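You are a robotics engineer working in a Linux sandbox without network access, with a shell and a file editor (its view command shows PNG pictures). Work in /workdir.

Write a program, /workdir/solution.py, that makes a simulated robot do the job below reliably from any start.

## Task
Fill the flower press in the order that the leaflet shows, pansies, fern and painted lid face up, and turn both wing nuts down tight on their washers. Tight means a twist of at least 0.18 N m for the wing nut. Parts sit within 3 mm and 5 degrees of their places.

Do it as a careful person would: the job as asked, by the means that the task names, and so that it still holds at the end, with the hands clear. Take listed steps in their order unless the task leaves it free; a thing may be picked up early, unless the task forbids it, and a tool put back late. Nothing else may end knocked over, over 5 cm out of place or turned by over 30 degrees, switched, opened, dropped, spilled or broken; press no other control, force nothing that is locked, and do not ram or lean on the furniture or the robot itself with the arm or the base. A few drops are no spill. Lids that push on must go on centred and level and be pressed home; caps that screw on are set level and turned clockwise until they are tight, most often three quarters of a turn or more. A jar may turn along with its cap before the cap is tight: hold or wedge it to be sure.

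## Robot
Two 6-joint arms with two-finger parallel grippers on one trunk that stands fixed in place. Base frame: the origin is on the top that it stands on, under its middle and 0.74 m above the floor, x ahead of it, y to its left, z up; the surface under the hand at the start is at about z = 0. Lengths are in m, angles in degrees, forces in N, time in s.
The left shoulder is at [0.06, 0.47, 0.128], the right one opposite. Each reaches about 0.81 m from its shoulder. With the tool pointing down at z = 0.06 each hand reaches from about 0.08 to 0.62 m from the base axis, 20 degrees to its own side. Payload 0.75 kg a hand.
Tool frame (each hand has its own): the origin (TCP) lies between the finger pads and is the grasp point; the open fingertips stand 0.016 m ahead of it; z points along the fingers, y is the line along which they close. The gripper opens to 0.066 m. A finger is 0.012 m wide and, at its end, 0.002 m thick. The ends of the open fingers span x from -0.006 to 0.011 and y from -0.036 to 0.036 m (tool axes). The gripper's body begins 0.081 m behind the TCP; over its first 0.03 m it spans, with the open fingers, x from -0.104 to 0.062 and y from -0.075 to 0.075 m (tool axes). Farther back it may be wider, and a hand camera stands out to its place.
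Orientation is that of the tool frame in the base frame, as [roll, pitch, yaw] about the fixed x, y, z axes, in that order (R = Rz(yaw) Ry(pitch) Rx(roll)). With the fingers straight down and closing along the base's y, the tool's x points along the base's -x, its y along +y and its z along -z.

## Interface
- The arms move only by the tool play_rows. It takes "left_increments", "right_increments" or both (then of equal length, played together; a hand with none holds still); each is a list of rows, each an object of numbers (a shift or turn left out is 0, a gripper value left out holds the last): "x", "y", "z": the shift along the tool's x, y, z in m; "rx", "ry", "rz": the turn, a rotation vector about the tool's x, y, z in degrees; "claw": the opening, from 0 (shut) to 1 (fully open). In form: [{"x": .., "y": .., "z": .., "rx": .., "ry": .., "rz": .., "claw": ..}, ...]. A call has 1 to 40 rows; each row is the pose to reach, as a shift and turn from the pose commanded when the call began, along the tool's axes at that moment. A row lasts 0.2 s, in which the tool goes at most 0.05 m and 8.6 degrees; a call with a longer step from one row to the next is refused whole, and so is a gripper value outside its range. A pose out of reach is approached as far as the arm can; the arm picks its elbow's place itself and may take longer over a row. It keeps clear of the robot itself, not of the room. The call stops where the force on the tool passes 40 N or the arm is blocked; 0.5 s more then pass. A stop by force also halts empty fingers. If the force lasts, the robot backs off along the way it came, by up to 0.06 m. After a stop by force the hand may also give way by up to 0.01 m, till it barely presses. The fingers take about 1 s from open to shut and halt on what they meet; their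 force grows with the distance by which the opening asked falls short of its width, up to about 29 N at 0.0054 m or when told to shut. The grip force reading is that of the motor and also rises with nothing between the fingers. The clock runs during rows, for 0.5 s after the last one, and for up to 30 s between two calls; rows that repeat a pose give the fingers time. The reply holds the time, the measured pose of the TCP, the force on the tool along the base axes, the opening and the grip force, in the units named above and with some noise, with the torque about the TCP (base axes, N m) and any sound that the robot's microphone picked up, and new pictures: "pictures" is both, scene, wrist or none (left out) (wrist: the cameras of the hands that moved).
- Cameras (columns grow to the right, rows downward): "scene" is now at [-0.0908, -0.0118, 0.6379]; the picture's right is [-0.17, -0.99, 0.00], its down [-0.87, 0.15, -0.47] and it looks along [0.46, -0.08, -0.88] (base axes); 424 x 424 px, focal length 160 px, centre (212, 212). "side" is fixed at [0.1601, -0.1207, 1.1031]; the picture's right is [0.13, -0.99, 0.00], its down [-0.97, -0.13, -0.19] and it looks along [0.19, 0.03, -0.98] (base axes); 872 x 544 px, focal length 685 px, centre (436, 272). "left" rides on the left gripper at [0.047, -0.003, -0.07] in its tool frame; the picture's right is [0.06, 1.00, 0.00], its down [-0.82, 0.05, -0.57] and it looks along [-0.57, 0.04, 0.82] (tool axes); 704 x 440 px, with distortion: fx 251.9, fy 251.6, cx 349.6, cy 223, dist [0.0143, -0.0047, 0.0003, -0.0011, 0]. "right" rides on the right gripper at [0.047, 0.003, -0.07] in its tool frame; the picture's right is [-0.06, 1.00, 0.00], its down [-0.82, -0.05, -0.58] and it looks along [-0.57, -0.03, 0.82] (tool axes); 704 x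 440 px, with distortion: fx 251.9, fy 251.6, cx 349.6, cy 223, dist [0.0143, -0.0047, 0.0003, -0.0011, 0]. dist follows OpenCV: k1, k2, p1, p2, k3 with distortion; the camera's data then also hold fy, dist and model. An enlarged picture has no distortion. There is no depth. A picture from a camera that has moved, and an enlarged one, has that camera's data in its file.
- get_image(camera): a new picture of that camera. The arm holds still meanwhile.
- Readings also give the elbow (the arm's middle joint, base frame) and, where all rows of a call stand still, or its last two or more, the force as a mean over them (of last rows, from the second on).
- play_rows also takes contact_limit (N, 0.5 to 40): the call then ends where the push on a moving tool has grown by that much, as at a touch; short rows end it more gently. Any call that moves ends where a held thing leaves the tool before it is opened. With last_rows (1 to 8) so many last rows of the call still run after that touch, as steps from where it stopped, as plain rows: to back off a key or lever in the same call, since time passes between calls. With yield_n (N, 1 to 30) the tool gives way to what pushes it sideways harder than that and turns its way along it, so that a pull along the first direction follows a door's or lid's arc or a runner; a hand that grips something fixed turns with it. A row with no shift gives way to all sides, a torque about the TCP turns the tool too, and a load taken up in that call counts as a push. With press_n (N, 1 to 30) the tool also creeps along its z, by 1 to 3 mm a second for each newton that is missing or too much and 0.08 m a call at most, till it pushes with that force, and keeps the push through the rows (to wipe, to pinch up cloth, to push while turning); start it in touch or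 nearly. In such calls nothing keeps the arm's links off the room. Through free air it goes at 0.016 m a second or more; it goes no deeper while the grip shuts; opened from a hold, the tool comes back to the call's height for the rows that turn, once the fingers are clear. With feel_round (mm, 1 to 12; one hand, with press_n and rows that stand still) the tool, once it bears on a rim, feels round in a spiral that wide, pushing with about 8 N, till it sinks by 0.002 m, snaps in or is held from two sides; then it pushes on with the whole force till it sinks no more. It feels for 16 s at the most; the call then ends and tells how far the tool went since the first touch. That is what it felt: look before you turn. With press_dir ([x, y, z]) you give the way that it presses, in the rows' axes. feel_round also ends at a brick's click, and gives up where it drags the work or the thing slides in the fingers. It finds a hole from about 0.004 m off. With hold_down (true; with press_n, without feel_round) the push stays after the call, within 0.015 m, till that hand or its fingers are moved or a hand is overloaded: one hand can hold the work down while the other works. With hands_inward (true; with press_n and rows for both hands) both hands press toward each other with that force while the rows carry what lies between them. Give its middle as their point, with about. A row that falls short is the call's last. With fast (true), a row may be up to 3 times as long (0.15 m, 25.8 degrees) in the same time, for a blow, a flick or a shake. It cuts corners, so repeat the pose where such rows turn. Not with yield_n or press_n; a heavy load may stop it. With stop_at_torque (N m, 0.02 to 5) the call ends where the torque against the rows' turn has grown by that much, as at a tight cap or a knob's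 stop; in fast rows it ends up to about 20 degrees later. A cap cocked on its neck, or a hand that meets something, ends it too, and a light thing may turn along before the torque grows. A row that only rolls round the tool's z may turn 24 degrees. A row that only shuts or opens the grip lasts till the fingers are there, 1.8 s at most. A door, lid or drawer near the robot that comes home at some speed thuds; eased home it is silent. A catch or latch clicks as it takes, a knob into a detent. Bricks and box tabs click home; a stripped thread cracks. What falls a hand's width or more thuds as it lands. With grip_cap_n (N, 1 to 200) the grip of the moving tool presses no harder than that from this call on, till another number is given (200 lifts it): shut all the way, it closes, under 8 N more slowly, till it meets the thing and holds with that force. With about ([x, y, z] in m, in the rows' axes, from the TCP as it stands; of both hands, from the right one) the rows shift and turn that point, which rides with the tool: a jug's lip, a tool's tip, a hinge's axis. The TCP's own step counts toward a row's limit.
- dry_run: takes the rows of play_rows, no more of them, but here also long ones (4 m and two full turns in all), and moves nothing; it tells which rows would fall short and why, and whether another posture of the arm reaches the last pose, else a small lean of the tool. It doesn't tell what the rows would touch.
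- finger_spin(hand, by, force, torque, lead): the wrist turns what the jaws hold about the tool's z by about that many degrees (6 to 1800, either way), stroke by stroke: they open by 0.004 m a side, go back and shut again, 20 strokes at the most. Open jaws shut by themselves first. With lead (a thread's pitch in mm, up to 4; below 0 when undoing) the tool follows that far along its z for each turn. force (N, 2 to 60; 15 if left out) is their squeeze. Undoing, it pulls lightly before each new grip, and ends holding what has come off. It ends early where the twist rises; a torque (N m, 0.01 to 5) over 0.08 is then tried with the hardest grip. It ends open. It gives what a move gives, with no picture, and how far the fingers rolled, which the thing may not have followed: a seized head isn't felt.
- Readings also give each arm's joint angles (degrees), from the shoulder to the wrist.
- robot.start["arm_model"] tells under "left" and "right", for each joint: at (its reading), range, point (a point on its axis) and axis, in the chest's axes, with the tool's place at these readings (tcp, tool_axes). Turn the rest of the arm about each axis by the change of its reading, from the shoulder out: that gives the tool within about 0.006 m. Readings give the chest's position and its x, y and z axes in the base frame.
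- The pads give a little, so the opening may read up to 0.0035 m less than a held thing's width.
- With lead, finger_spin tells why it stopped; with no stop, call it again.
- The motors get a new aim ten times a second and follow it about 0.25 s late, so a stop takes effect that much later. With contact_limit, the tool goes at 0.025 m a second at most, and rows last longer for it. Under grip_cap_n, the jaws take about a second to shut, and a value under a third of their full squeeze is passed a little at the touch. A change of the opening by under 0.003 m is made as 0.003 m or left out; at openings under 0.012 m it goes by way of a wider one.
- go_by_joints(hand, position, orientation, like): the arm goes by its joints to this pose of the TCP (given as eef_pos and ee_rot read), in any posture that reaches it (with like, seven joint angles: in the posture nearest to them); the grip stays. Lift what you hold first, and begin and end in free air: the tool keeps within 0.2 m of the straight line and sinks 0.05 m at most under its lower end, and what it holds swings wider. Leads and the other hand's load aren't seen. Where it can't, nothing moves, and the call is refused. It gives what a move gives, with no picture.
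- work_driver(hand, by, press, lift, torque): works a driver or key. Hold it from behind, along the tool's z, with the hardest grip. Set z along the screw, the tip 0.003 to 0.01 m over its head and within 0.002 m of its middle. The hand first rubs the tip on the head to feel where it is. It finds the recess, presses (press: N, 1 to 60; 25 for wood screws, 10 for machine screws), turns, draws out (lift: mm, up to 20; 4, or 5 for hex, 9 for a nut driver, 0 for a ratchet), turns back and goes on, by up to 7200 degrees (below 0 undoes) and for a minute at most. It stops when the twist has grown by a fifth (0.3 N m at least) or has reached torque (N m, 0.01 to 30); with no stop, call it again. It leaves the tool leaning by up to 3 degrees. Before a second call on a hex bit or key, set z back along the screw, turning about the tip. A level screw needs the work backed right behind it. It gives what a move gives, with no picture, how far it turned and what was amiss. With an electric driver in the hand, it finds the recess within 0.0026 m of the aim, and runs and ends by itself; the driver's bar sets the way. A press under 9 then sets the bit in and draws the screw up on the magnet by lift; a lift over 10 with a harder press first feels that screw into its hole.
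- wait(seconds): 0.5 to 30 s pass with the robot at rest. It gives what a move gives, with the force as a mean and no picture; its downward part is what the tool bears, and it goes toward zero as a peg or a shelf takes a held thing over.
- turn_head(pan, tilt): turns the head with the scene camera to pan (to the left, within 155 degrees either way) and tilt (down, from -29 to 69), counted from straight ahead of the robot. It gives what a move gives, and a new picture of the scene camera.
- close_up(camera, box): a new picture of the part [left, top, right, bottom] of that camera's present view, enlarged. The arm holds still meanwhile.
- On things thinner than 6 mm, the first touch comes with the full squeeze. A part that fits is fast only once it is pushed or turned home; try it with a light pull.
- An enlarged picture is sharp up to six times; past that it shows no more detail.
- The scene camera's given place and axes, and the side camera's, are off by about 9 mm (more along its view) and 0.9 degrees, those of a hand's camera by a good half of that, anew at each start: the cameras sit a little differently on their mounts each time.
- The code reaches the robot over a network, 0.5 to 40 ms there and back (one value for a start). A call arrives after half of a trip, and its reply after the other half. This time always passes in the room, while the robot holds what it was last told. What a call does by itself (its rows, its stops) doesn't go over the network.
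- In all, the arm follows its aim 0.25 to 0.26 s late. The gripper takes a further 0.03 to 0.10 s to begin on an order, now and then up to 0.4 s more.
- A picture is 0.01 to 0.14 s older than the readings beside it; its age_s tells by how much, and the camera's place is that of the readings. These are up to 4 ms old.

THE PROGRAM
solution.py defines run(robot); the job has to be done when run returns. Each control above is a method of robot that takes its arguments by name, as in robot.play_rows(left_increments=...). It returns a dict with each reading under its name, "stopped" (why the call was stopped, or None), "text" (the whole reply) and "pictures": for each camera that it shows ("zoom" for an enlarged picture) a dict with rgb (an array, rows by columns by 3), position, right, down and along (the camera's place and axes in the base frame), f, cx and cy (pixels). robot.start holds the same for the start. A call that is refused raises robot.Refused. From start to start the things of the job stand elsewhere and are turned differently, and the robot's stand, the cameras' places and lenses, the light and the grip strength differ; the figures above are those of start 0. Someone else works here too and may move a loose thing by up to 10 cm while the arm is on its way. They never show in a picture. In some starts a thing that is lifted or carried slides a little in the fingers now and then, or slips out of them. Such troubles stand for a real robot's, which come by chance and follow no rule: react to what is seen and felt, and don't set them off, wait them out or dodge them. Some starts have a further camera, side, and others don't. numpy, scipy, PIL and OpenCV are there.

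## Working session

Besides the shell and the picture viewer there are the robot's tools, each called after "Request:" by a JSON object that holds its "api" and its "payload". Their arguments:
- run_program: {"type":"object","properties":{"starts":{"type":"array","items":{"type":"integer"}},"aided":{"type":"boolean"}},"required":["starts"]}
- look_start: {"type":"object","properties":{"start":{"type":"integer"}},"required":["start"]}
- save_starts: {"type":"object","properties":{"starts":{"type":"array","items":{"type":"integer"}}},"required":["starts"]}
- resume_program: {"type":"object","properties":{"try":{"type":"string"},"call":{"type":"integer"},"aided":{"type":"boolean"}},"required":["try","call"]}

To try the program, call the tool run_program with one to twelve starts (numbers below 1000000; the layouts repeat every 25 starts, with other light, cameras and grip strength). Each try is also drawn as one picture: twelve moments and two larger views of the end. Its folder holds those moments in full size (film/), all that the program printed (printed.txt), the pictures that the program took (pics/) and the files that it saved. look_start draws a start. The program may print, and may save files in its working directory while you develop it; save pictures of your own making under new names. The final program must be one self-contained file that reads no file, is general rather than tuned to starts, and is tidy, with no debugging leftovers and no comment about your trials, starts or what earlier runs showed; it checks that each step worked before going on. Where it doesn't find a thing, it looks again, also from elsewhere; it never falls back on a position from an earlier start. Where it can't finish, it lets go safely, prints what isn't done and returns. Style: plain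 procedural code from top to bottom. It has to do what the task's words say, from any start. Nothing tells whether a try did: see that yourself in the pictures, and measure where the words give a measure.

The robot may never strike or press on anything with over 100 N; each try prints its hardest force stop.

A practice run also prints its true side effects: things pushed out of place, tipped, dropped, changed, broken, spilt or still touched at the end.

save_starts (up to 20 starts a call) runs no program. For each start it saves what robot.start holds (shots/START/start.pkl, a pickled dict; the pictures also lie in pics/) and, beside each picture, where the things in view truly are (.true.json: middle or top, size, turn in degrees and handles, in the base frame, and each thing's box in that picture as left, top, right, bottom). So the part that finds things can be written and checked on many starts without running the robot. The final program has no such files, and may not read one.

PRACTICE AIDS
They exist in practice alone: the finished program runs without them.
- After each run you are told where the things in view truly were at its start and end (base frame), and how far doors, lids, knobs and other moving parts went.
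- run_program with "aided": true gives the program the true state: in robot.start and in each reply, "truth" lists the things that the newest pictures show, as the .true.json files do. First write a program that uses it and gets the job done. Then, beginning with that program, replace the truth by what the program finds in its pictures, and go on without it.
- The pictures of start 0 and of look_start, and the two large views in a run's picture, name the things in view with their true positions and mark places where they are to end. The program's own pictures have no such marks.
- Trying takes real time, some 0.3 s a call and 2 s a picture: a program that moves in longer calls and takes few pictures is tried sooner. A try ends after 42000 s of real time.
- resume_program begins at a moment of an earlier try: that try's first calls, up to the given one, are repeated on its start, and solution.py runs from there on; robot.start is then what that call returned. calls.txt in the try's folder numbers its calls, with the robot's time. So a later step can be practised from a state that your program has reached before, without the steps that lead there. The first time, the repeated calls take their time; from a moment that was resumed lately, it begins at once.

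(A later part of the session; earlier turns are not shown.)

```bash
    kind = arm["held"]["kind"]

    def pose(yaw, height):
        return tool_pose(arm, np.r_[seat_of(w, arm, kind)[:2], STUD_TIP + height], w["press"]["R"] @ rot_z(yaw))

    yaw = max(np.arange(0, 360, 180 if is_plate(kind) else 5) * RAD, key=lambda yaw: pose(yaw, 0)[1][:, 0] @ along_press(w, arm)[:, 0])
    p, R = pose(yaw, 0.008)
    p = p + R @ ([0.02, 0.047 * arm["side"], 0] if is_plate(kind) else [-0.03, 0, 0])
    travel(w, arm, p, R)
    move(w, arm, p, R, rest=4)
    view = see(w, arm)
    measure_hold(w, arm, view)
    measure_press(w, arm, view)
    settle(w, arm, *pose(yaw, 0.005), within=0.0005, lever=0.11 * is_plate(kind), tries=8)
    #D say('over', hs(w, arm), held_pose(w, arm)[0] * 1000, '%.1f' % (heading(held_pose(w, arm)[1][:, 0]) / RAD))


def slide_down(w, arm, height):
    """Lower the held part until its underside is at that height."""
    lower(w, arm, hand_pose(w, arm)[0][2] + height - held_pose(w, arm)[0][2])
    #D say('slid', hs(w, arm), held_pose(w, arm)[0] * 1000, '%.1f' % (heading(held_pose(w, arm)[1][:, 0]) / RAD))


def thread_on(w, arm):
    """Pass the held part over the studs and let it go: a layer or washer at its seat, a nut once its thread has caught."""
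    kind = arm["held"]["kind"]
    w["in doubt"] = (arm, kind)
    for _ in range(3):
        bring_over(w, arm)
        slide_down(w, arm, STUD_TIP - (0.007 if kind == "nut" else 0.008))
        if measure_hold(w, arm, see(w, arm)) < 0.0025 and held_pose(w, arm)[0][2] < STUD_TIP - 0.0045:
            if kind == "nut":
                roll(w, arm, min(130 * RAD, 170 * RAD - arm["q"][5]), step=8 * RAD, stop_at_torque=0.15)
            else:
                slide_down(w, arm, stack_top(w) + 0.003)
            return let_go(w, arm)
    raise Setback(f"the {kind} does not go onto the studs")


def seated_pose(w, arm, kind, view):
    """The pose of a part that is seen on the studs, at or near its seat; None if it is not there."""
    seat, axes = seat_of(w, arm, kind), w["press"]["R"]
    if kind == "nut":
        guesses = [(seat + z * UP, rot_z(yaw * RAD)) for z in (0.0015, 0.0055) for yaw in range(0, 180, 15)]
        fits = [fit_outline(view, kind, p, R, freedom(0.002, 0.003, 0.5, 10), 0.003) for p, R in guesses]
    else:
        fits = [fit_outline(view, kind, seat, axes, freedom(0.003, 0.004, 2, 2) if is_plate(kind) else freedom(0.002, 0.001), 0.004)]
    p, R, share = max(fits, key=lambda fit: fit[2])
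    filled = overlap(view, kind, p, R)
    #D say('seated', kind, '%.2f %.2f' % (share, filled), (p - seat) * 1000, R[:2, 2] / RAD, trs(w, kind, near=seat))
    if share + filled > 0.9 and norm((p - seat)[:2]) < 0.004 and -0.002 < (p - seat)[2] < (0.011 if kind == "nut" else 0.002) and tilt_of(R) < 2 * RAD:
        return p, R
    return None


def check_fitting(w):
    """Look whether the part that was last brought to the press sits on it, and count it if it does."""
    arm, kind = w["in doubt"]
    seated = seated_pose(w, arm, kind, view_press(w, arm, kind))
    w["in doubt"] = None
    if not seated:
        raise Setback(f"the {kind} is not seen in its place on the press")
    if is_plate(kind):
        w["press"]["kind"] = STAGES[STAGES.index(w["press"]["kind"]) + 1]
    else:
        w["fitted"][arm["side"]].append(kind)


def add_layer(w):
    thing = locate(w, LEAFLET[STAGES.index(w["press"]["kind"])])[0]
    arm = best_arm(w, thing)
    take(w, arm, thing)
    thread_on(w, arm)
    check_fitting(w)


def add_to_stud(w, arm, kind):
    """Put a washer or a nut on the arm's stud, or first move it to where that arm can take it."""
    found = locate(w, kind)[:sum(kind not in fitted for fitted in w["fitted"].values())]
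    thing = max(found, key=lambda thing: arm["side"] * thing["p"][1])
    if not is_ready_for(w, arm, thing):
        return shift_part(w, thing, arm)
    take(w, arm, thing)
    thread_on(w, arm)
    check_fitting(w)


# ---------------------------------------------------------------- turning the nuts

# Height of the grasp point with the fingers beside the wings, and the twist to reach: well over the 0.18 N m asked for.
WING_HEIGHT = 0.094
TWIST = 0.3


def hold_press(w, arm):
    """Grip the press by the arm's end of its base, leaning out of the other hand's way."""
    set_fingers(w, arm, OPENING)
    measure_press(w, arm, view_press(w, arm, "washer"))
    R = w["press"]["R"] @ tool_down(np.pi * (arm["side"] < 0), -20 * RAD)
    p = on_press(w, 0.075 * arm["side"], MAT + 0.008) - R @ PAD
    travel(w, arm, p, R)
    settle(w, arm, p + 0.06 * UP, R, within=0.0015, tries=3)
    lower(w, arm, p[2])
    set_fingers(w, arm, 0, 20)
    #D say('holding', hs(w, arm))
    if abs(arm["gap"] - PARTS["base"]["width"]) > 0.004:
        raise Setback(f"the fingers shut to {arm['gap'] * 1000:.0f} mm, not on the press")


def straddle_nut(w, arm):
    """Put the open fingers on both sides of the nut's wings. Gives its place and how far it is above its washer."""
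    set_fingers(w, arm, 0.05)
    view = view_press(w, arm, "nut")
    measure_press(w, arm, view)
    seated = seated_pose(w, arm, "nut", view)
    if not seated:
        raise Setback("the nut is not seen on its stud")
    p, R = seated
    axes = [tool_down(heading(R[:, 1]) + yaw) for yaw in (0, np.pi)]
    R = min(axes, key=lambda A: wrap(joints_for(w, arm, p, A)[5] - 15 * RAD))
    goal = np.r_[p[:2], WING_HEIGHT] - R @ [0.002, 0, 0]
    travel(w, arm, goal, R)
    settle(w, arm, goal, R, within=0.0008, lever=0)
    #D nutstate(w, arm, 'straddled')
    return p, p[2] - seat_of(w, arm, "nut")[2]


def run_down(w, arm, p, height):
    """Push the wings round with half-shut fingers, half a turn a stroke, until the nut meets its washer."""
    for _ in range(int(height / 0.0005) + 2):
        set_fingers(w, arm, 0.019)
        if roll(w, arm, 120 * RAD - arm["aim"][5], stop_at_torque=0.1):
            break
        set_fingers(w, arm, 0.048)
        roll(w, arm, -222 * RAD)
        now, R = hand_pose(w, arm)
        if norm((now - p)[:2]) > 0.004 or abs(now[2] - WING_HEIGHT) > 0.003:
            #D say('drifted', hs(w, arm))
            settle(w, arm, np.r_[p[:2], WING_HEIGHT], tool_down(heading(-R[:, 0])), within=0.001, lever=0)
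    #D nutstate(w, arm, 'run down')


def twist_tight(w, arm):
    """Grip the nut by its hub and turn it in small steps. Gives whether the twist, less the wrist's friction, got high enough."""
    def twist_after(angle):
        stopped = roll(w, arm, angle, step=5 * RAD, stop_at_torque=TWIST + 0.15)
        return stopped, arm["torque"][2]

    roll(w, arm, -9 * RAD)
    friction = np.mean([twist_after(3 * RAD)[1] for _ in range(3)])
    set_fingers(w, arm, 0)
    #D nutstate(w, arm, 'hub friction %.2f' % friction)
    twists = [0]
    while arm["aim"][5] < 160 * RAD and abs(arm["gap"] - 2 * HUB) < 0.004:
        stopped, twist = twist_after(10 * RAD)
        twists.append(twist - friction)
        if stopped or min(twists[-2:]) > TWIST:
            #D nutstate(w, arm, 'twisted %s' % np.round(twists, 2).tolist())
            return not stopped or "torque" in stopped
    #D nutstate(w, arm, 'not tight %s' % np.round(twists, 2).tolist())
    return False


def screw_down(w, arm):
    helper = next(other for other in w["arms"] if other is not arm)
    hold_press(w, helper)
    tight = False
    for _ in range(6):
        p, height = straddle_nut(w, arm)
        if height > 0.0012:
            run_down(w, arm, p, height)
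        else:
            tight = twist_tight(w, arm)
        let_go(w, arm)
        fix_command(w, arm)
        if tight:
            break
    park(w, arm)
    let_go(w, helper)
    if not tight:
        raise Setback("the nut does not turn down tight")
    w["fitted"][arm["side"]].append("twist")


# ---------------------------------------------------------------- the job

def left_to_do(w):
    """The steps that remain, in their order, each with its words, its function and that function's further arguments."""
    steps = [(f"put on layer {n + 1} ({kind})", add_layer, ()) for n, kind in enumerate(LEAFLET)][STAGES.index(w["press"]["kind"]):]
    for arm in w["arms"]:
        if "washer" not in w["fitted"][arm["side"]]:
            steps.append((f"put on the {arm['name']} washer", add_to_stud, (arm, "washer")))
    for arm in w["arms"]:
        if "nut" not in w["fitted"][arm["side"]]:
            steps.append((f"put on the {arm['name']} wing nut", add_to_stud, (arm, "nut")))
        if "twist" not in w["fitted"][arm["side"]]:
            steps.append((f"tighten the {arm['name']} wing nut", screw_down, (arm,)))
    return steps


def free_hands(w):
    """After a setback, put back what is held and draw both hands clear."""
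    for arm in sorted(w["arms"], key=lambda arm: -hand_pose(w, arm)[0][2]):
        if arm["held"] and arm["gap"] > arm["held"]["gap"] - 0.004:
            try:
                lift_clear(w, arm)
                fix_command(w, arm)
                put_back(w, arm)
                w["in doubt"] = None
            except Setback as setback:
                print(f"Setback: {setback}.")
        let_go(w, arm)
        fix_command(w, arm)


def next_step(w):
    get_bearings(w)
    survey(w)
    find_press(w)
    if w["in doubt"]:
        check_fitting(w)
    elif not is_at_work_place(w):
        move_press(w)
    else:
        _, step, arguments = left_to_do(w)[0]
        step(w, *arguments)


def make_world(robot):
    """All that is known of the robot and the job, in one dictionary."""
    return {"robot": robot, "arms": [make_arm(robot.start, name) for name in ("left", "right")], "board": (np.zeros(3), np.eye(3)),
            "press": dict(kind="base"), "fitted": {1: [], -1: []}, "in doubt": None, "press in doubt": False, "missed": []}


def do_job(w):
    shaken, idle = False, 0
    while left_to_do(w) and idle < 14:
        remaining = len(left_to_do(w))
        try:
            if shaken:
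                free_hands(w)
            shaken = False
            next_step(w)
        except (Setback, w["robot"].Refused) as setback:
            print(f"Setback: {setback}.")
            #D say('SETBACK', setback); w['setbacks'] = w.get('setbacks', 0) + 1
            shaken = True
        idle = 0 if len(left_to_do(w)) < remaining else idle + 1
        #D if not shaken: mark(w, left_to_do(w)[0][0] if left_to_do(w) else 'end')
        #D if w.get('setbacks', 0) >= _MAXSET: break
    try:
        if shaken:
            free_hands(w)
        for arm in w["arms"]:
            park(w, arm)
    except (Setback, w["robot"].Refused) as setback:
        print(f"Setback: {setback}.")
    for words, _, _ in left_to_do(w):
        print(f"Not done: {words}.")


def run(robot):
    do_job(make_world(robot))
E
python3 - <<'E'
def sub(path, a, b):
    s=open(path).read(); assert s.count(a)==1,(path,a,s.count(a)); open(path,'w').write(s.replace(a,b))
p='/workdir/src/p1_core.py'
sub(p,'spread=np.diag(ERROR_SPREAD ** 2), held=None)','spread=np.diag(ERROR_SPREAD ** 2), held=None, calibrated=False)')
sub(p,'''    side, shots = arm["side"], []
''','''    side, shots = arm["side"], []
    arm.update(errors=np.zeros(len(ERROR_SPREAD)), spread=np.diag(ERROR_SPREAD ** 2))
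''')
sub(p,'''        raise Setback(f"the {arm['name']} hand's camera does not show the board's grid")
''','''        raise Setback(f"the {arm['name']} hand's camera does not show the board's grid")
    arm["calibrated"] = True
''')
sub('/workdir/src/p3_hands.py','''    if "head" not in w:
''','''    if not any(arm["calibrated"] for arm in w["arms"]):
''')
E
cat > dev/debug.py <<'E'

# ======== development wrapper (not part of the final program)
import pickle as _pk, copy as _cp, base64 as _b64, zlib as _zl, traceback as _tb, sys as _sys, time as _time
np.set_printoptions(precision=1, suppress=True, linewidth=200)
_LOG = []; _W = {}; _MARK = {}; _TXT = []; _MAXSET = 10
class _Rob:
    def __init__(s, r):
        s._r = r; s.start = r.start; s.Refused = r.Refused; s.truth = r.start.get('truth'); s.last = r.start
        s._keep('start', {}, r.start)
    def _keep(s, name, kw, rep):
        q = dict(rep); q['pictures'] = {c: {k: v for k, v in p.items() if k != 'rgb'} for c, p in rep.get('pictures', {}).items()}
        f = _sys._getframe(); st = []
        while f and len(st) < 12:
            st.append(f.f_code.co_name); f = f.f_back
        ws = _W.get('w')
        snap = _cp.deepcopy({k: v for k, v in ws.items() if k not in ('robot', 'head', 'maps', 'views')}) if ws and q['pictures'] else None
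        if snap and 'head' in ws: snap['head'] = {k: ws['head'][k] for k in 'pR'}
        _LOG.append((name, kw, q, st[2:], snap))
    def __getattr__(s, name):
        def call(**kw):
            rep = getattr(s._r, name)(**kw); s._keep(name, kw, rep)
            if rep.get('truth') and rep.get('pictures'): s.truth = rep['truth']
            if 'time_s' in rep: s.last = rep
            if rep.get('stopped'): say('STOPPED', _LOG[-1][3][:5], rep['stopped'][:90])
            if rep.get('sound'): say('SOUND', rep['sound'])
            return rep
        return call
def mark(w, name):
    take_readings(w, w['robot'].wait(seconds=0.5))
    n = len(_LOG) - 1 + _BASE
    _MARK[n] = _pk.dumps({k: (dict(v, rgb=v['rgb'] * 0) if k == 'head' else v) for k, v in w.items() if k not in ('robot', 'views', 'maps')})
    say('MARK next:', name, 't=%.0f cpu=%.0f' % (w['robot'].last['time_s'], _time.process_time()))
def say(*a): _TXT.append('[%d] ' % (len(_LOG) - 1 + _BASE) + ' '.join(map(str, a)))
def run(robot):
    r = _Rob(robot)
    try:
        if _STATE:
            w = _pk.loads(_zl.decompress(_b64.b64decode(_STATE))); w['robot'] = r; w['setbacks'] = 0
        else:
            w = make_world(r)
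        _W['w'] = w
        if r.truth: true_board(w)
        main(w, bool(_STATE))
    except Exception:
        print(_tb.format_exc()[-900:]); say(_tb.format_exc())
    finally:
        print('calls', len(_LOG), 'cpu %.0f' % _time.process_time())
        open('dbg.txt', 'w').write('\n'.join(_TXT) + '\n')
        open('log.pkl.z', 'wb').write(_zl.compress(_pk.dumps((_LOG, _MARK))))
def main(w, resumed): do_job(w)
def true_board(w):
    if 'tb' not in w:
        T = w['robot'].start['truth']
        ys = {'felt': (0.408, -0.156), 'corr': (0.324, 0.156, -0.408), 'fern': (0.24,), 'pans': (-0.24,), 'pain': (-0.324,)}
        b = [t for t in T if 'project board' in t['name']][0]
        A, B = [], []
        for t in T:
            if t['name'][:4] in ys and 'centre' in t:
                y = min(ys[t['name'][:4]], key=lambda y: abs(y - t['centre'][1] + b['centre'][1]))
                A.append(y); B.append(t['centre'][:2])
        c = np.polyfit(A, np.array(B), 1)
        R = rot_z(np.arctan2(-c[0, 0], c[0, 1]))
        w['tb'] = (np.r_[c[1], 0] - 0.02 * R[:, 0], R)
    return w['tb']
def tru(w, name, fresh=None):
    if not w['robot'].truth: return []
    name = 'press base' if name in STAGES else dict(pansies='pansy', nut='wing nut', lid='press lid', card='corr').get(name, name)
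    if fresh: w['robot'].get_image(camera=fresh)
    o, R = true_board(w)
    return [(R.T @ (np.array(t['centre']) - o), wrap(t['yaw'] * RAD - heading(R[:, 0])), t['tilt']) for t in w['robot'].truth if name in t['name'] and 'centre' in t and 'yaw' in t]
def trs(w, name, fresh=None, near=None):
    T = tru(w, name, fresh)
    if near is not None: T = sorted(T, key=lambda t: norm(t[0] - near))[:1]
    return '| ' + ' '.join('%s y%.0f t%s' % (p * 1000, y / RAD, t) for p, y, t in T)
def hs(w, a):
    p, R = hand_pose(w, a); r = w['robot'].last; n = a['name']
    return '%s p%s yaw%.1f z%s gap%.1f gf%.1f F%s T%s' % (n[0], p * 1000, heading(-R[:, 0]) / RAD, R[:2, 2] / RAD, r[n + '_finger_gap'] * 1000, r[n + '_grip_force'], np.array(r[n + '_wrist_force']), r[n + '_ft_torque'])
def nutstate(w, a, label):
    r = w['robot']; r.truth = r.last.get('truth') or r.truth
    say(label, hs(w, a), 'q5 %.0f' % (a['q'][5] / RAD), trs(w, 'nut', near=hand_pose(w, a)[0]), trs(w, 'base'))
E
echo "" > dev/m0.py; python3 dev/build.py m0.py && python3 -c "import solution" && python3 -m pyflakes solution.py 2>&1 | head
```

```text
python3.13: No module named pyflakes
```

Request:
{"api": "run_program", "payload": {"starts": [4,0,9], "aided": true}}

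```text
start 4: the program ran to its end; ended at 1875 s after 1039 calls; force stops 0; side effects: none; picture: runs/027_start4/film.png
truly, at the start (base frame, m): flower press base middle [0.435, -0.114, 0.05], turned -56.0 degrees; corrugated card middle [0.373, 0.04, 0.023], turned -179.0 degrees; pansy blotter middle [0.378, -0.356, 0.023], turned -179.0 degrees; felt pad middle [0.377, -0.272, 0.023], turned -179.0 degrees; corrugated card middle [0.371, 0.208, 0.023], turned -179.0 degrees; fern blotter middle [0.372, 0.124, 0.023], turned -179.0 degrees; felt pad middle [0.37, 0.292, 0.023], turned -179.0 degrees; corrugated card middle [0.381, -0.524, 0.023], turned -179.0 degrees; painted press lid middle [0.38, -0.44, 0.027], turned -179.0 degrees; thick washer middle [0.284, -0.022, 0.023], turned 91.0 degrees; thick washer middle [0.287, -0.212, 0.023], turned 91.0 degrees; wing nut middle [0.195, -0.116, 0.02], turned 2.0 degrees; wing nut middle [0.206, 0.017, 0.02], turned 20.0 degrees; flower press project board middle [0.355, -0.116, 0.011], turned -89.0 degrees; flower press leaflet middle [0.675, -0.099, 0.133], turned -92.0 degrees; red cloth weight middle [0.663, 0.238, 0.05], turned 90.0 degrees
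truly, at the end (base frame, m): flower press base middle [0.209, -0.007, 0.05], turned -91.0 degrees; corrugated card middle [0.209, -0.006, 0.032], turned 89.0 degrees; pansy blotter middle [0.209, -0.006, 0.036], turned -91.0 degrees; felt pad middle [0.209, -0.006, 0.04], turned 89.0 degrees; corrugated card middle [0.209, -0.008, 0.044], turned 89.0 degrees; fern blotter middle [0.209, -0.007, 0.048], turned -91.0 degrees; felt pad middle [0.209, -0.008, 0.052], turned 89.0 degrees; corrugated card middle [0.209, -0.007, 0.056], turned -91.0 degrees; painted press lid middle [0.209, -0.008, 0.064], turned -91.0 degrees; thick washer middle [0.21, 0.074, 0.071], turned -2.0 degrees; thick washer middle [0.207, -0.087, 0.071], turned 179.0 degrees; wing nut middle [0.207, -0.087, 0.083], turned 93.0 degrees; wing nut middle [0.21, 0.073, 0.083], turned -122.0 degrees; dress form middle [0.65, 0.62, 0.424], turned to -0.0 degrees (shut 0.0, open 360.0)
truly, parts that move: dress form turns from 0 (shut) to 360 (open) degrees: -0 at the start, -0 to -0 on the way, -0 at the end
Setback: the hand's camera does not show the press where it was.
Setback: the hand's camera does not show the nut where it was seen before.
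Setback: the hand's camera does not show the press where it was.
Setback: the hand's camera does not show the press where it was.
Setback: the hand's camera does not show the nut where it was seen before.
Setback: the hand's camera does not show the press where it was.
Setback: the hand's camera does not show the press where it was.
calls 1040 cpu 212

start 0: the program ran to its end; ended at 842 s after 432 calls; force stops 0; side effects: none; picture: runs/027_start0/film.png
truly, at the start (base frame, m): flower press base middle [0.438, -0.142, 0.05], turned 125.0 degrees; corrugated card middle [0.398, 0.015, 0.023], turned -180.0 degrees; pansy blotter middle [0.398, -0.381, 0.023], turned -180.0 degrees; felt pad middle [0.398, -0.297, 0.023], turned -180.0 degrees; corrugated card middle [0.398, 0.183, 0.023], turned -180.0 degrees; fern blotter middle [0.398, 0.099, 0.023], turned -180.0 degrees; felt pad middle [0.397, 0.267, 0.023], turned -180.0 degrees; corrugated card middle [0.399, -0.549, 0.023], turned -180.0 degrees; painted press lid middle [0.398, -0.465, 0.027], turned -180.0 degrees; thick washer middle [0.308, -0.046, 0.023], turned 90.0 degrees; thick washer middle [0.308, -0.236, 0.023], turned 90.0 degrees; wing nut middle [0.257, -0.189, 0.02], turned -97.0 degrees; wing nut middle [0.251, -0.259, 0.02], turned 125.0 degrees; flower press project board middle [0.378, -0.141, 0.011], turned -90.0 degrees
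truly, at the end (base frame, m): flower press base middle [0.438, -0.142, 0.05], turned 125.0 degrees; corrugated card middle [0.398, 0.015, 0.023], turned -180.0 degrees; pansy blotter middle [0.398, -0.381, 0.023], turned -180.0 degrees; felt pad middle [0.398, -0.297, 0.023], turned -180.0 degrees; corrugated card middle [0.397, 0.183, 0.023], turned -180.0 degrees; fern blotter middle [0.398, 0.099, 0.023], turned -180.0 degrees; felt pad middle [0.397, 0.267, 0.023], turned -180.0 degrees; corrugated card middle [0.399, -0.549, 0.023], turned -180.0 degrees; painted press lid middle [0.398, -0.465, 0.027], turned -180.0 degrees; thick washer middle [0.308, -0.046, 0.023], turned 90.0 degrees; thick washer middle [0.308, -0.236, 0.023], turned 90.0 degrees; wing nut middle [0.249, 0.237, 0.019], turned 99.0 degrees; wing nut middle [0.311, -0.184, 0.023], turned 9.0 degrees; dress form middle [0.65, 0.62, 0.424], turned to -0.0 degrees (shut 0.0, open 360.0)
truly, parts that move: dress form turns from 0 (shut) to 360 (open) degrees: -0 at the start, -0 to -0 on the way, -0 at the end
Setback: the right arm was stopped: stopped in row 5 (right hand): the held thing left the tool; the commanded pose is now the measured one.
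Setback: the left arm was stopped: stopped in row 4 (left hand): the held thing left the tool; the commanded pose is now the measured one.
Not done: put on layer 1 (card).
Not done: put on layer 2 (pansies).
Not done: put on layer 3 (felt).
Not done: put on layer 4 (card).
Not done: put on layer 5 (fern).
Not done: put on layer 6 (felt).
Not done: put on layer 7 (card).
Not done: put on layer 8 (lid).
Not done: put on the left washer.
Not done: put on the right washer.
Not done: put on the left wing nut.
Not done: tighten the left wing nut.
Not done: put on the right wing nut.
Not done: tighten the right wing nut.
calls 433 cpu 154

start 9: the program ran to its end; ended at 1319 s after 728 calls; force stops 0; side effects: none; picture: runs/027_start9/film.png
truly, at the start (base frame, m): flower press base middle [0.378, -0.039, 0.05], turned -161.0 degrees; corrugated card middle [0.39, 0.117, 0.023], turned -179.0 degrees; pansy blotter middle [0.395, -0.279, 0.023], turned -179.0 degrees; felt pad middle [0.394, -0.195, 0.023], turned -179.0 degrees; corrugated card middle [0.388, 0.285, 0.023], turned -179.0 degrees; fern blotter middle [0.389, 0.201, 0.023], turned -179.0 degrees; felt pad middle [0.387, 0.369, 0.023], turned -179.0 degrees; corrugated card middle [0.398, -0.447, 0.023], turned -179.0 degrees; painted press lid middle [0.396, -0.363, 0.027], turned -179.0 degrees; thick washer middle [0.301, 0.055, 0.023], turned 91.0 degrees; thick washer middle [0.304, -0.135, 0.023], turned 91.0 degrees; wing nut middle [0.224, -0.111, 0.02], turned 38.0 degrees; wing nut middle [0.259, -0.371, 0.02], turned -57.0 degrees; flower press project board middle [0.372, -0.039, 0.011], turned -89.0 degrees; flower press leaflet middle [0.716, 0.0, 0.133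], turned -97.0 degrees; yellow baby t-shirt middle [0.709, -0.363, 0.036], its own corners (two of the hem, then the upper outer ends) [[0.686, -0.325, 0.005], [0.765, -0.326, 0.006], [0.704, -0.453, 0.005], [0.634, -0.332, 0.006]], the middle of its top edge [0.656, -0.379, 0.01], 23% lying open
truly, at the end (base frame, m): flower press base middle [0.222, -0.014, 0.05], turned -91.0 degrees; corrugated card middle [0.221, -0.013, 0.032], turned 89.0 degrees; pansy blotter middle [0.221, -0.015, 0.036], turned -91.0 degrees; felt pad middle [0.221, -0.015, 0.04], turned -91.0 degrees; corrugated card middle [0.221, -0.013, 0.044], turned 89.0 degrees; fern blotter middle [0.393, 0.183, 0.022], turned 169.0 degrees; felt pad middle [0.387, 0.369, 0.023], turned -179.0 degrees; corrugated card middle [0.398, -0.447, 0.023], turned -179.0 degrees; painted press lid middle [0.397, -0.363, 0.027], turned -179.0 degrees; thick washer middle [0.301, 0.055, 0.023], turned 91.0 degrees; thick washer middle [0.304, -0.135, 0.023], turned 91.0 degrees; wing nut middle [0.237, 0.188, 0.023], turned -163.0 degrees; wing nut middle [0.244, -0.24, 0.023], turned 20.0 degrees
Setback: the fingers shut to 9 mm, not on the nut.
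Setback: the right arm was stopped: stopped in row 6 (right hand): the held thing left the tool; the commanded pose is now the measured one.
Setback: the right arm was stopped: stopped in row 4 (right hand): the held thing left the tool; the commanded pose is now the measured one.
Setback: the right arm was stopped: stopped in row 4 (right hand): the held thing left the tool; the commanded pose is now the measured one.
Setback: the hand's camera does not show the press where it was.
Setback: the hand's camera does not show the press where it was.
Setback: the hand's camera does not show the press where it was.
Setback: the hand's camera does not show the press where it was.
Setback: the hand's camera does not show the press where it was.
Setback: the hand's camera does not show the press where it was.
Not done: put on layer 5 (fern).
Not done: put on layer 6 (felt).
Not done: put on layer 7 (card).
Not done: put on layer 8 (lid).
Not done: put on the left washer.
Not done: put on the right washer.
Not done: put on the left wing nut.
Not done: tighten the left wing nut.
Not done: put on the right wing nut.
Not done: tighten the right wing nut.
calls 729 cpu 204
```

```bash
cd /workdir && cut -c1-200 runs/027_start4/dbg.txt | grep -v -E '^\S+ (first|slid|over|located|gripped|closer|hold|down)' | sed -n 1,200p | cut -c1-230 | head -130
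```

```text
[34] press ['0.97', '0.66'] [82.6 -0.8 13. ] 123.1 | [79.8  1.2 50. ] y-57 t0
[34] nuts [('0.87', array([-147.2,  133.8]), 90), ('0.84', array([-160. ,   -0.9]), 90)]
[57] MARK next: put on layer 1 (card) t=123 cpu=13
[62] press ['0.97', '0.67'] [80.5  0.3 13. ] 122.7 | [79.8  1.2 50. ] y-57 t0
[62] nuts [('0.83', array([-145.5,  134.4]), 90), ('0.79', array([-131.4, -108.8]), 0)]
[85] MARK next: put on layer 1 (card) t=175 cpu=21
[90] press ['0.97', '0.67'] [80.5  0.3 13. ] 122.7 | [79.8  1.2 50. ] y-57 t0
[90] nuts [('0.79', array([-131.3,  330.6]), 0), ('0.78', array([-131.4, -108.8]), 0)]
[109] MARK next: put on layer 1 (card) t=220 cpu=29
[114] press ['0.96', '0.66'] [-146.7  112.6   13. ] 90.1 | [-145.7  114.2   50. ] y-90 t0
[131] body 0.92 [-144.9  114.    13. ] 90.0 | [-145.7  114.2   50. ] y-90 t0
[131] studs 0.88 [-145.2  114.2   13. ] 89.8
[143] seated card 0.90 0.97 [-0.8  0.6  0.2] [0.2 0.1] | [-145.7  114.2   32. ] y90 t0
[144] MARK next: put on layer 2 (pansies) t=278 cpu=37
[149] press ['0.96', '0.59'] [-146.8  113.2   13. ] 90.0 | [-145.7  114.2   50. ] y-90 t0
[167] body 0.89 [-145.8  114.1   13. ] 90.0 | [-145.7  114.2   50. ] y-90 t0
[167] studs 0.88 [-145.5  113.9   13. ] 90.3
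[185] seated pansies 0.91 0.88 [-0.6  0.4 -0.1] [-0.1  0. ] | [-145.7  114.2   36. ] y-90 t0
[186] MARK next: put on layer 3 (felt) t=340 cpu=43
[191] press ['0.94', '0.60'] [-145.6  113.    13. ] 90.0 | [-145.7  114.2   50. ] y-90 t0
[209] body 0.87 [-145.5  114.4   13. ] 89.8 | [-145.7  114.2   50. ] y-90 t0
[209] studs 0.87 [-145.5  114.    13. ] 90.3
[224] seated felt 0.87 0.96 [ 0.5  1.3 -0.8] [-0.4 -0.1] | [-144.7  115.2   40. ] y90 t0
[225] MARK next: put on layer 4 (card) t=406 cpu=53
[230] press ['0.96', '0.59'] [-145.8  113.2   13. ] 90.0 | [-145.7  114.2   50. ] y-90 t0
[248] body 0.96 [-144.9  115.    13. ] 90.2 | [-145.7  114.2   50. ] y-90 t0
[248] studs 0.91 [-145.3  114.5   13. ] 89.9
[259] seated card 0.87 0.97 [-0.3 -0.8 -0. ] [0.1 0.1] | [-145.7  113.2   44. ] y90 t0
[260] MARK next: put on layer 5 (fern) t=466 cpu=65
[265] press ['0.97'] [-145.2  112.    13. ] 90.0 | [-145.7  114.2   50. ] y-90 t0
[283] body 0.96 [-145.4  113.5   13. ] 90.1 | [-145.7  114.2   50. ] y-90 t0
[283] studs 0.89 [-145.4  114.3   13. ] 89.7
[301] seated fern 0.89 0.96 [-0.4  0.  -0.1] [0.2 0.1] | [-145.7  114.2   48. ] y-91 t0
[302] MARK next: put on layer 6 (felt) t=538 cpu=76
[307] press ['0.98'] [-145.5  112.8   13. ] 90.0 | [-145.7  114.2   50. ] y-90 t0
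[325] body 0.98 [-145.7  114.1   13. ] 89.6 | [-145.7  114.2   50. ] y-90 t0
[325] studs 0.81 [-145.6  114.2   13. ] 89.6
[340] seated felt 0.82 0.97 [ 0.2 -0.4 -0.2] [-0.   0.2] | [-145.7  113.2   52. ] y89 t0
[341] MARK next: put on layer 7 (card) t=600 cpu=85
[346] press ['0.97'] [-145.6  111.8   13. ] 90.1 | [-145.7  113.2   50. ] y-90 t0
[363] body 0.86 [-144.8  113.5   13. ] 89.6 | [-145.7  113.2   50. ] y-90 t0
[363] studs 0.87 [-145.1  113.6   13. ] 90.2
[375] seated card 0.88 0.97 [-1.5 -0.5 -1. ] [-0.  -0.2] | [-146.7  113.2   56. ] y-90 t0
[376] MARK next: put on layer 8 (lid) t=656 cpu=93
[381] press ['0.98'] [-145.3  111.6   13. ] 90.2 | [-145.7  113.2   50. ] y-90 t0
[398] body 0.86 [-145.9  113.6   13. ] 90.0 | [-145.7  113.2   50. ] y-90 t0
[398] studs 0.84 [-145.4  113.4   13. ] 90.4
[415] seated lid 0.93 0.89 [ 1.1 -0.5 -1.1] [-0.1 -0.1] | [-144.7  113.2   63. ] y-90 t0
[416] MARK next: put on the left washer t=721 cpu=103
[421] press ['0.94'] [-145.7  111.6   13. ] 90.3 | [-145.7  113.2   50. ] y-90 t0
[442] body 0.99 [-144.2  112.8   13. ] 90.1 | [-145.7  113.2   50. ] y-90 t0
[442] studs 1.00 [-144.8  113.9   13. ] 90.4
[458] seated washer 0.95 0.92 [-0.1  0.1 -0.3] [0. 0.] | [-145.7  193.2   71. ] y-1 t0
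[459] MARK next: put on the right washer t=787 cpu=108
[464] press ['0.93'] [-145.5  111.6   13. ] 90.4 | [-145.7  114.2   50. ] y-90 t0
[486] body 0.95 [-144.4  112.7   13. ] 90.1 | [-145.7  114.2   50. ] y-90 t0
[486] studs 0.92 [-145.   113.5   13. ] 89.8
[503] seated washer 0.93 0.93 [-0.4 -0.7 -0.3] [0. 0.] | [-145.8   33.2   71. ] y179 t0
[504] MARK next: put on the left wing nut t=853 cpu=115
[509] press ['0.94'] [-146.   110.9   13. ] 90.1 | [-145.7  113.2   50. ] y-90 t0
[527] body 0.99 [-144.   112.3   13. ] 89.9 | [-145.7  113.2   50. ] y-90 t0
[527] studs 0.31 [-144.   112.4   13. ] 89.9
[527] SETBACK the hand's camera does not show the press where it was
[544] press ['0.94'] [-146.   110.8   13. ] 90.0 | [-145.7  113.2   50. ] y-90 t0
[548] SETBACK the hand's camera does not show the nut where it was seen before
[557] press ['0.93'] [-146.  111.   13.] 90.2 | [-145.7  113.2   50. ] y-90 t0
[578] body 0.98 [-144.1  112.2   13. ] 89.9 | [-145.7  113.2   50. ] y-90 t0
[578] studs 0.35 [-144.1  112.3   13. ] 90.0
[578] SETBACK the hand's camera does not show the press where it was
[596] press ['0.94'] [-146.1  111.    13. ] 90.1 | [-145.7  113.2   50. ] y-90 t0
[618] body 0.99 [-144.   112.1   13. ] 89.9 | [-145.7  113.2   50. ] y-90 t0
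[618] studs 0.25 [-144.  112.   13.] 89.9
[618] SETBACK the hand's camera does not show the press where it was
[636] press ['0.94'] [-146.   110.9   13. ] 90.1 | [-145.7  113.2   50. ] y-90 t0
[646] SETBACK the hand's camera does not show the nut where it was seen before
[657] press ['0.94'] [-146.   110.9   13. ] 90.1 | [-145.7  113.2   50. ] y-90 t0
[674] body 0.98 [-144.   112.1   13. ] 89.9 | [-145.7  113.2   50. ] y-90 t0
[674] studs 0.31 [-144.1  112.2   13. ] 90.0
[674] SETBACK the hand's camera does not show the press where it was
[691] press ['0.93'] [-146.  111.   13.] 90.2 | [-145.7  113.2   50. ] y-90 t0
[710] body 0.99 [-143.9  112.2   13. ] 90.0 | [-145.7  113.2   50. ] y-90 t0
[710] studs 0.49 [-143.9  112.5   13. ] 90.0
[723] seated nut 0.99 0.82 [0.2 0.5 5.5] [-0.1  0.1] | [-143.7  193.2   88. ] y-130 t0
[724] MARK next: tighten the left wing nut t=1275 cpu=182
[729] press ['0.92'] [-145.3  110.9   13. ] 89.7 | [-144.7  113.2   50. ] y-91 t0
[733] body 0.87 [-143.4  114.2   13. ] 89.5 | [-144.7  113.2   50. ] y-91 t0
[744] body 0.89 [-142.8  112.6   13. ] 89.8 | [-143.7  113.2   50. ] y-90 t0
[744] seated nut 0.99 0.79 [-1.1  0.3  4.8] [-0.1  0.1] | [-143.7  193.2   88. ] y-130 t0
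[749] straddled l p[-142.2  194.4   93.9] yaw50.8 z[-0.   0.1] gap49.2 gf0.1 F[ 0.5  0.1 -4.9] T[-0.34, -0.05, 0.05] q5 -120 | [-143.7  193.2   88. ] y-130 t0 | [-143.7  113.2   50. ] y-90 t0
[757] drifted l p[-141.9  194.1   98.5] yaw32.9 z[ 0.1 -0.3] gap47.8 gf0.0 F[ 0.6 -2.5 -2.3] T[0.01, 0.05, -0.02]
[794] drifted l p[-143.9  191.6   90.7] yaw32.4 z[-0.2  0.1] gap48.2 gf0.0 F[ 1.  -0.7  1.7] T[0.24, 0.12, 0.01]
[795] run down l p[-143.6  193.3   92.9] yaw32.8 z[-0.1  0.2] gap48.2 gf0.1 F[ 3.1 -8.7 -2.2] T[-0.15, -0.06, 0.01] q5 -102 | [-142.7  193.2   83. ] y32 t0 | [-142.7  113.2   50. ] y-91 t0
[802] body 0.86 [-142.1  112.4   13. ] 89.3 | [-142.7  113.2   50. ] y-91 t0
[802] seated nut 0.91 0.72 [-0.9  0.8  0.2] [-0.1  0.1] | [-142.7  193.2   83. ] y32 t0
[805] straddled l p[-140.   194.7   94.7] yaw32.3 z[-0.  -0.2] gap50.2 gf0.0 F[ 0.7 -1.5  4.5] T[0.34, 0.03, 0.0] q5 -101 | [-142.7  193.2   83. ] y32 t0 | [-142.7  113.2   50. ] y-91 t0
[810] hub friction 0.05 l p[-139.2  195.4   91.6] yaw32.5 z[0.1 0.1] gap13.0 gf23.0 F[ 0.6 -2.   5. ] T[0.14, 0.19, 0.0] q5 -101 | [-142.7  193.2   83. ] y32 t0 | [-142.7  113.2   50. ] y-91 t0
[829] twisted [0.0, 0.04, 0.01, 0.07, 0.14, 0.16, 0.18, 0.15, 0.24, 0.16, 0.06, 0.0, 0.05, 0.17, 0.21, 0.19, 0.21, 0.29, 0.31, 0.31] l p[-143.2  193.5   91. ] yaw-155.9 z[-0.5  0.1] gap12.8 gf22.7 F[-
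[837] MARK next: put on the right wing nut t=1492 cpu=188
[841] press ['0.92'] [-144.1  111.4   13. ] 89.4 | [-143.7  114.2   50. ] y-91 t0
[859] body 0.92 [-142.8  114.    13. ] 89.3 | [-143.7  114.2   50. ] y-91 t0
[859] studs 0.80 [-143.1  113.1   13. ] 89.1
[869] body 0.84 [-143.2  114.2   13. ] 88.8 | [-143.7  113.2   50. ] y-91 t0
[869] studs 0.32 [-143.6  113.8   13. ] 88.6
[869] SETBACK the hand's camera does not show the press where it was
[886] press ['0.91'] [-144.2  110.4   13. ] 89.1 | [-143.7  113.2   50. ] y-91 t0
[906] body 0.87 [-143.2  113.2   13. ] 88.8 | [-143.7  113.2   50. ] y-91 t0
[906] studs 0.62 [-143.5  113.    13. ] 88.6
[919] seated nut 0.87 0.76 [-0.  -0.4  6. ] [ 0.1 -0.1] | [-145.8   32.2   89. ] y-131 t0
[920] MARK next: tighten the right wing nut t=1642 cpu=206
[924] press ['0.90'] [-144.2  110.1   13. ] 89.0 | [-143.8  112.2   50. ] y-91 t0
[928] body 0.96 [-143.1  111.6   13. ] 88.7 | [-143.8  112.2   50. ] y-91 t0
[937] body 0.92 [-142.9  113.2   13. ] 88.7 | [-143.8  112.2   50. ] y-91 t0
[937] seated nut 0.81 0.75 [-0.6 -0.8  5.8] [ 0.1 -0.1] | [-145.8   32.2   89. ] y-131 t0
[939] straddled r p[-146.7   31.7   94.3] yaw-131.7 z[0.  0.1] gap48.8 gf0.1 F[1.2 1.3 3.8] T[-0.17, 0.11, 0.01] q5 -156 | [-145.8   32.2   89. ] y-131 t0 | [-143.8  112.2   50. ] y-91 t0
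[947] drifted r p[-147.7   30.8   90.8] yaw174.3 z[-0.2 -0.4] gap47.6 gf0.1 F[-0.8 -2.6  0.4] T[0.09, 0.01, 0.0]
[956] drifted r p[-143.1   33.3   99. ] yaw174.2 z[0.4 0.4] gap48.0 gf0.1 F[ 0.2  1.5 -0.8] T[-0.25, 0.0, -0.04]
[966] drifted r p[-146.3   29.9   90.2] yaw174.4 z[-0. -1.] gap48.0 gf0.1 F[ 0.9 -0.5  0.9] T[0.12, -0.08, 0.01]
[975] drifted r p[-143.8   33.9   97.4] yaw174.2 z[0.3 0.7] gap48.4 gf0.1 F[-1.4 -3.5 -3.7] T[0.24, -0.18, -0.02]
[984] drifted r p[-145.1   32.    90.7] yaw174.6 z[ 0.2 -0.1] gap48.0 gf0.0 F[-2.5 -4.9 -0.5] T[0.18, -0.09, -0.01]
[990] drifted r p[-144.1   33.3   98. ] yaw174.2 z[0.1 0.3] gap47.6 gf0.0 F[ 0.1  2.  -3.3] T[-0.03, 0.01, -0.04]
[997] drifted r p[-145.4   32.4   90.4] yaw174.2 z[ 0.  -0.1] gap47.8 gf0.1 F[-1.6 -4.3 -0.7] T[0.19, -0.11, 0.01]
[1002] STOPPED ['roll', 'run_down', 'screw_down', 'next_step', 'do_job'] stopped in row 11 (right hand): the torque grew by the amount asked; the commanded pose is
[1002] run down r p[-145.5   31.4   96.7] yaw-46.9 z[-0.4 -0.2] gap19.0 gf5.9 F[-1.6 -0.7 -1.6] T[0.24, -0.14, 0.16] q5 119 | [-143.8   32.2   83. ] y179 t0 | [-142.8  112.2   50. ] y-91 t0
[1009] body 0.87 [-143.4  113.1   13. ] 88.6 | [-143.8  112.2   50. ] y-92 t0
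[1009] seated nut 0.89 0.60 [-0.5 -0.9 -0.1] [-0.  -0.1] | [-145.8   32.2   83. ] y165 t0
[1013] straddled r p[-148.1   32.9   92.6] yaw165.6 z[0.2 0.2] gap50.0 gf0.0 F[ 0.7 -0.2  3.3] T[-0.26, 0.16, -0.05] q5 -93 | [-145.8   32.2   83. ] y165 t0 | [-143.8  112.2   50. ] y-92 t0
[1018] hub friction 0.04 r p[-148.1   33.1   92. ] yaw165.7 z[0. 0.] gap13.0 gf23.0 F[-2.2 -6.8  0.3] T[0.31, -0.15, -0.03] q5 -93 | [-145.8   32.2   83. ] y166 t0 | [-143.8  112.2   50. ] y-92 t0
[1029] twisted [0.0, 0.03, 0.04, 0.16, 0.16, 0.2, 0.21, 0.21, 0.27, 0.25, 0.3, 0.32] r p[-146.4   34.    91.5] yaw57.1 z[0.6 0.1] gap12.8 gf23.0 F[2.7 7.  5.4] T[-0.26, 0.08, 0.36] q5 16 | [-147.8   3
[1037] MARK next: end t=1870 cpu=212
```

```bash
cd /workdir && cut -c1-220 runs/027_start0/dbg.txt | head -70
```

```text
[34] press ['0.98', '0.76'] [62.  -3.3 13. ] 124.8 | [60. -1. 50.] y125 t0
[34] nuts [('0.87', array([-122.1,  -52. ]), 90), ('0.79', array([-127.3, -122.4]), 90)]
[38] closer nut 0.92 [-126.9 -118.1   19.8] tilt 90 roll -1 | [-127.1 -117.8   20. ] y125 t90
[43] closer nut 0.95 [-127.1 -118.3   19.8] tilt 91 roll 1 | [-127.1 -117.8   20. ] y125 t90
[46] gripped r p[-118.  -111.4   29.1] yaw34.7 z[-14.5  -9.9] gap34.0 gf13.1 F[ 0.6  0.2 10.4] T[-0.06, 0.03, 0.0]
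[49] first 0.81
[49] hold 0.81 moved 1.3 [17.3 -1.1 15.2] z [-54.8   2. ] at [-133.5 -125.    49.4] tilt [45.9 34.2] | [-126.1 -118.8   49. ] y129 t91
[53] down r p[-65.6 -43.4  38.7] yaw-99.8 z[ -7.4 -43.3] gap34.0 gf13.2 F[0.7 2.1 6.6] T[0.06, 0.06, -0.01]
[56] MARK next: put on layer 1 (card) t=126 cpu=16
[61] press ['0.98', '0.71'] [62.  -3.3 13. ] 124.8 | [60. -1. 50.] y125 t0
[61] nuts [('0.73', array([-67.6, -46.7]), 0), ('0.82', array([-122.7,  -53.7]), 90)]
[66] closer nut 0.83 [-121.7  -50.3   19.9] tilt 90 roll -16 | [-122.1  -49.8   20. ] y-97 t90
[71] closer nut 0.94 [-121.6  -50.6   19.7] tilt 90 roll -15 | [-122.1  -49.8   20. ] y-97 t90
[74] gripped r p[-131.9  -48.9   29.3] yaw174.4 z[17.9 -1.7] gap34.0 gf12.7 F[-2.5 -4.7  8. ] T[-0.16, -0.09, 0.04]
[77] first 0.91
[77] hold 0.91 moved 0.9 [16.5  0.4 15.8] z [-54.6  -1.7] at [-112.3  -51.8   49.6] tilt [-56.8   7.3] | [-122.1  -49.8   50. ] y-98 t90
[78] STOPPED ['play', 'drive', 'step_joints', 'rise', 'lift_clear'] stopped in row 5 (right hand): the held thing left the tool; the commanded pose is now the
[78] SETBACK the right arm was stopped: stopped in row 5 (right hand): the held thing left the tool; the commanded pose is now the measured one
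[88] press ['0.98', '0.76'] [66.1 -5.8 13. ] 125.6 | [60. -1. 50.] y125 t0
[88] nuts [('0.87', array([-146.1,  -36.6]), 115), ('0.75', array([-68.2, -46. ]), 0)]
[92] closer nut 0.89 [-144.6  -33.6   18.8] tilt 116 roll -4 | [-145.   -32.8   19. ] y-138 t118
[98] closer nut 0.92 [-144.3  -33.6   18.9] tilt 116 roll 0 | [-145.   -32.8   19. ] y-138 t118
[104] gripped l p[-149.6  -29.6   31.5] yaw-48.3 z[ 15.5 -17.3] gap34.8 gf13.7 F[-3.8 19.6  1.3] T[-0.35, -0.17, -0.03]
[107] first 0.96
[107] hold 0.96 moved 1.2 [-10.1   0.5  13.3] z [57.3 -1. ] at [-138.8  -39.    49.9] tilt [-35.3  37.9] | [-145.   -31.8   46. ] y-136 t117
[112] down l p[-130.7  360.5   35.1] yaw-179.2 z[38.5 -0.6] gap34.8 gf13.9 F[ 0.1 -0.7  5.5] T[0.15, -0.14, 0.15]
[115] MARK next: put on layer 1 (card) t=241 cpu=35
[121] press ['0.98', '0.74'] [62.1 -3.3 13. ] 124.8 | [60. -1. 50.] y125 t0
[121] nuts [('0.70', array([-112.2,  362.4]), 115), ('0.72', array([-67.5, -46.6]), 0)]
[125] closer nut 0.83 [-110.7  362.    18.9] tilt 116 roll 6 | [-111.6  362.2   19. ] y99 t118
[130] closer nut 0.84 [-110.8  362.    18.9] tilt 116 roll 6 | [-111.6  362.2   19. ] y99 t118
[136] gripped l p[-100.1  363.5   29.4] yaw8.9 z[-17.4  -2.8] gap35.2 gf13.4 F[ 0.6  0.7 12.2] T[0.19, 0.18, -0.08]
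[139] first 0.84
[139] hold 0.84 moved 1.3 [17.3  0.1 11.2] z [-56.7   1.7] at [-119.2  361.1   55.6] tilt [50.8  9.6] | [-110.6  363.2   51. ] y99 t118
[143] down l p[-144.8  322.6   38.6] yaw0.0 z[43.8 -0.2] gap34.8 gf13.0 F[0.4 0.  6. ] T[0.1, -0.1, 0.19]
[146] MARK next: put on layer 1 (card) t=300 cpu=43
[151] press ['0.98', '0.75'] [62.  -3.4 13. ] 124.8 | [60. -1. 50.] y125 t0
[151] nuts [('0.75', array([-130.8,  323.2]), 115), ('0.72', array([-67.5, -46.6]), 0)]
[155] closer nut 0.77 [-129.2  322.8   19. ] tilt 115 roll -5 | [-129.6  323.2   19. ] y89 t118
[160] closer nut 0.82 [-129.2  322.8   18.9] tilt 116 roll -5 | [-129.6  323.2   19. ] y89 t118
[164] gripped l p[-117.4  323.8   28.8] yaw0.2 z[-17.7  -0.1] gap35.2 gf13.7 F[ 6.6 -2.1 16.1] T[0.59, 0.34, -0.21]
[165] STOPPED ['play', 'drive', 'step_joints', 'rise', 'shift_part'] stopped in row 4 (left hand): the held thing left the tool; the commanded pose is now the 
[165] SETBACK the left arm was stopped: stopped in row 4 (left hand): the held thing left the tool; the commanded pose is now the measured one
[175] press ['0.98', '0.75'] [62.  -3.3 13. ] 124.8 | [60. -1. 50.] y125 t0
[175] nuts [('0.75', array([-125. ,  326.6]), 115), ('0.73', array([-68. , -46.6]), 0)]
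[179] closer nut 0.78 [-123.6  326.6   18.9] tilt 115 roll -0 | [-124.6  327.2   19. ] y97 t118
[184] closer nut 0.85 [-124.   326.5   18.8] tilt 116 roll -1 | [-124.6  327.2   19. ] y97 t118
[188] gripped l p[-113.8  326.8   29.3] yaw6.4 z[-17.9  -2.1] gap35.2 gf13.2 F[ 4.2 -2.1 10.2] T[0.38, 0.28, -0.12]
[191] first 0.89
[191] hold 0.89 moved 0.3 [16.5  0.3 11.8] z [-56.7  -0.7] at [-133.5  325.2   52.5] tilt [51.2  5.1] | [-124.6  326.2   48. ] y96 t118
[196] down l p[-145.2  377.    38.4] yaw0.5 z[43.8 -0.2] gap34.8 gf13.1 F[-1.5 -1.2  6.8] T[0.16, -0.2, 0.22]
[199] MARK next: put on layer 1 (card) t=397 cpu=64
[204] press ['0.97', '0.75'] [60.2 -2.4 13. ] 124.6 | [60. -1. 50.] y125 t0
[204] nuts [('0.71', array([-130.6,  377.8]), 115), ('0.72', array([-68. , -46.3]), 0)]
[208] closer nut 0.79 [-129.   377.1   19. ] tilt 115 roll -5 | [-129.6  377.2   19. ] y89 t118
[213] closer nut 0.83 [-129.2  377.1   18.9] tilt 116 roll -3 | [-129.6  377.2   19. ] y89 t118
[220] gripped l p[-117.6  378.1   29.3] yaw-0.2 z[-17.8   0. ] gap34.8 gf13.8 F[ 1.1  2.  11.9] T[0.4, 0.12, -0.14]
[223] first 0.95
[223] hold 0.95 moved 0.9 [18.   0.1 11.8] z [-56.7  -0.2] at [-140.1  379.4   53.2] tilt [51.4 -0.7] | [-131.6  379.2   49. ] y90 t117
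[227] down l p[-127.7  322.5   39.7] yaw20.3 z[41.4 14.6] gap34.8 gf14.1 F[ 0.9 -3.4  4.3] T[0.22, -0.13, 0.2]
[230] MARK next: put on layer 1 (card) t=455 cpu=75
[235] press ['0.98', '0.76'] [62.  -3.3 13. ] 124.9 | [60. -1. 50.] y125 t0
[235] nuts [('0.79', array([-113.7,  329.4]), 115), ('0.74', array([-68. , -46.6]), 0)]
[239] closer nut 0.84 [-112.1  329.    18.9] tilt 116 roll -4 | [-112.6  329.2   19. ] y117 t118
[244] closer nut 0.87 [-112.4  329.1   18.8] tilt 116 roll 3 | [-112.6  329.2   19. ] y117 t118
[247] gripped l p[-103.2  333.9   29.2] yaw28.3 z[-15.6  -8.5] gap34.8 gf13.2 F[1.4 1.5 9.5] T[0.19, 0.36, -0.08]
[250] first 0.92
[250] hold 0.92 moved 0.9 [17.   0.3 11. ] z [-56.7   0.1] at [-121.9  325.7   53.6] tilt [45.3 24.2] | [-114.6  330.2   49. ] y117 t118
[254] down l p[-144.8  367.    38.8] yaw0.1 z[44.  -0.3] gap34.8 gf12.9 F[-0.4 -1.1  5.6] T[0.13, -0.12, 0.23]
[257] MARK next: put on layer 1 (card) t=509 cpu=87
```

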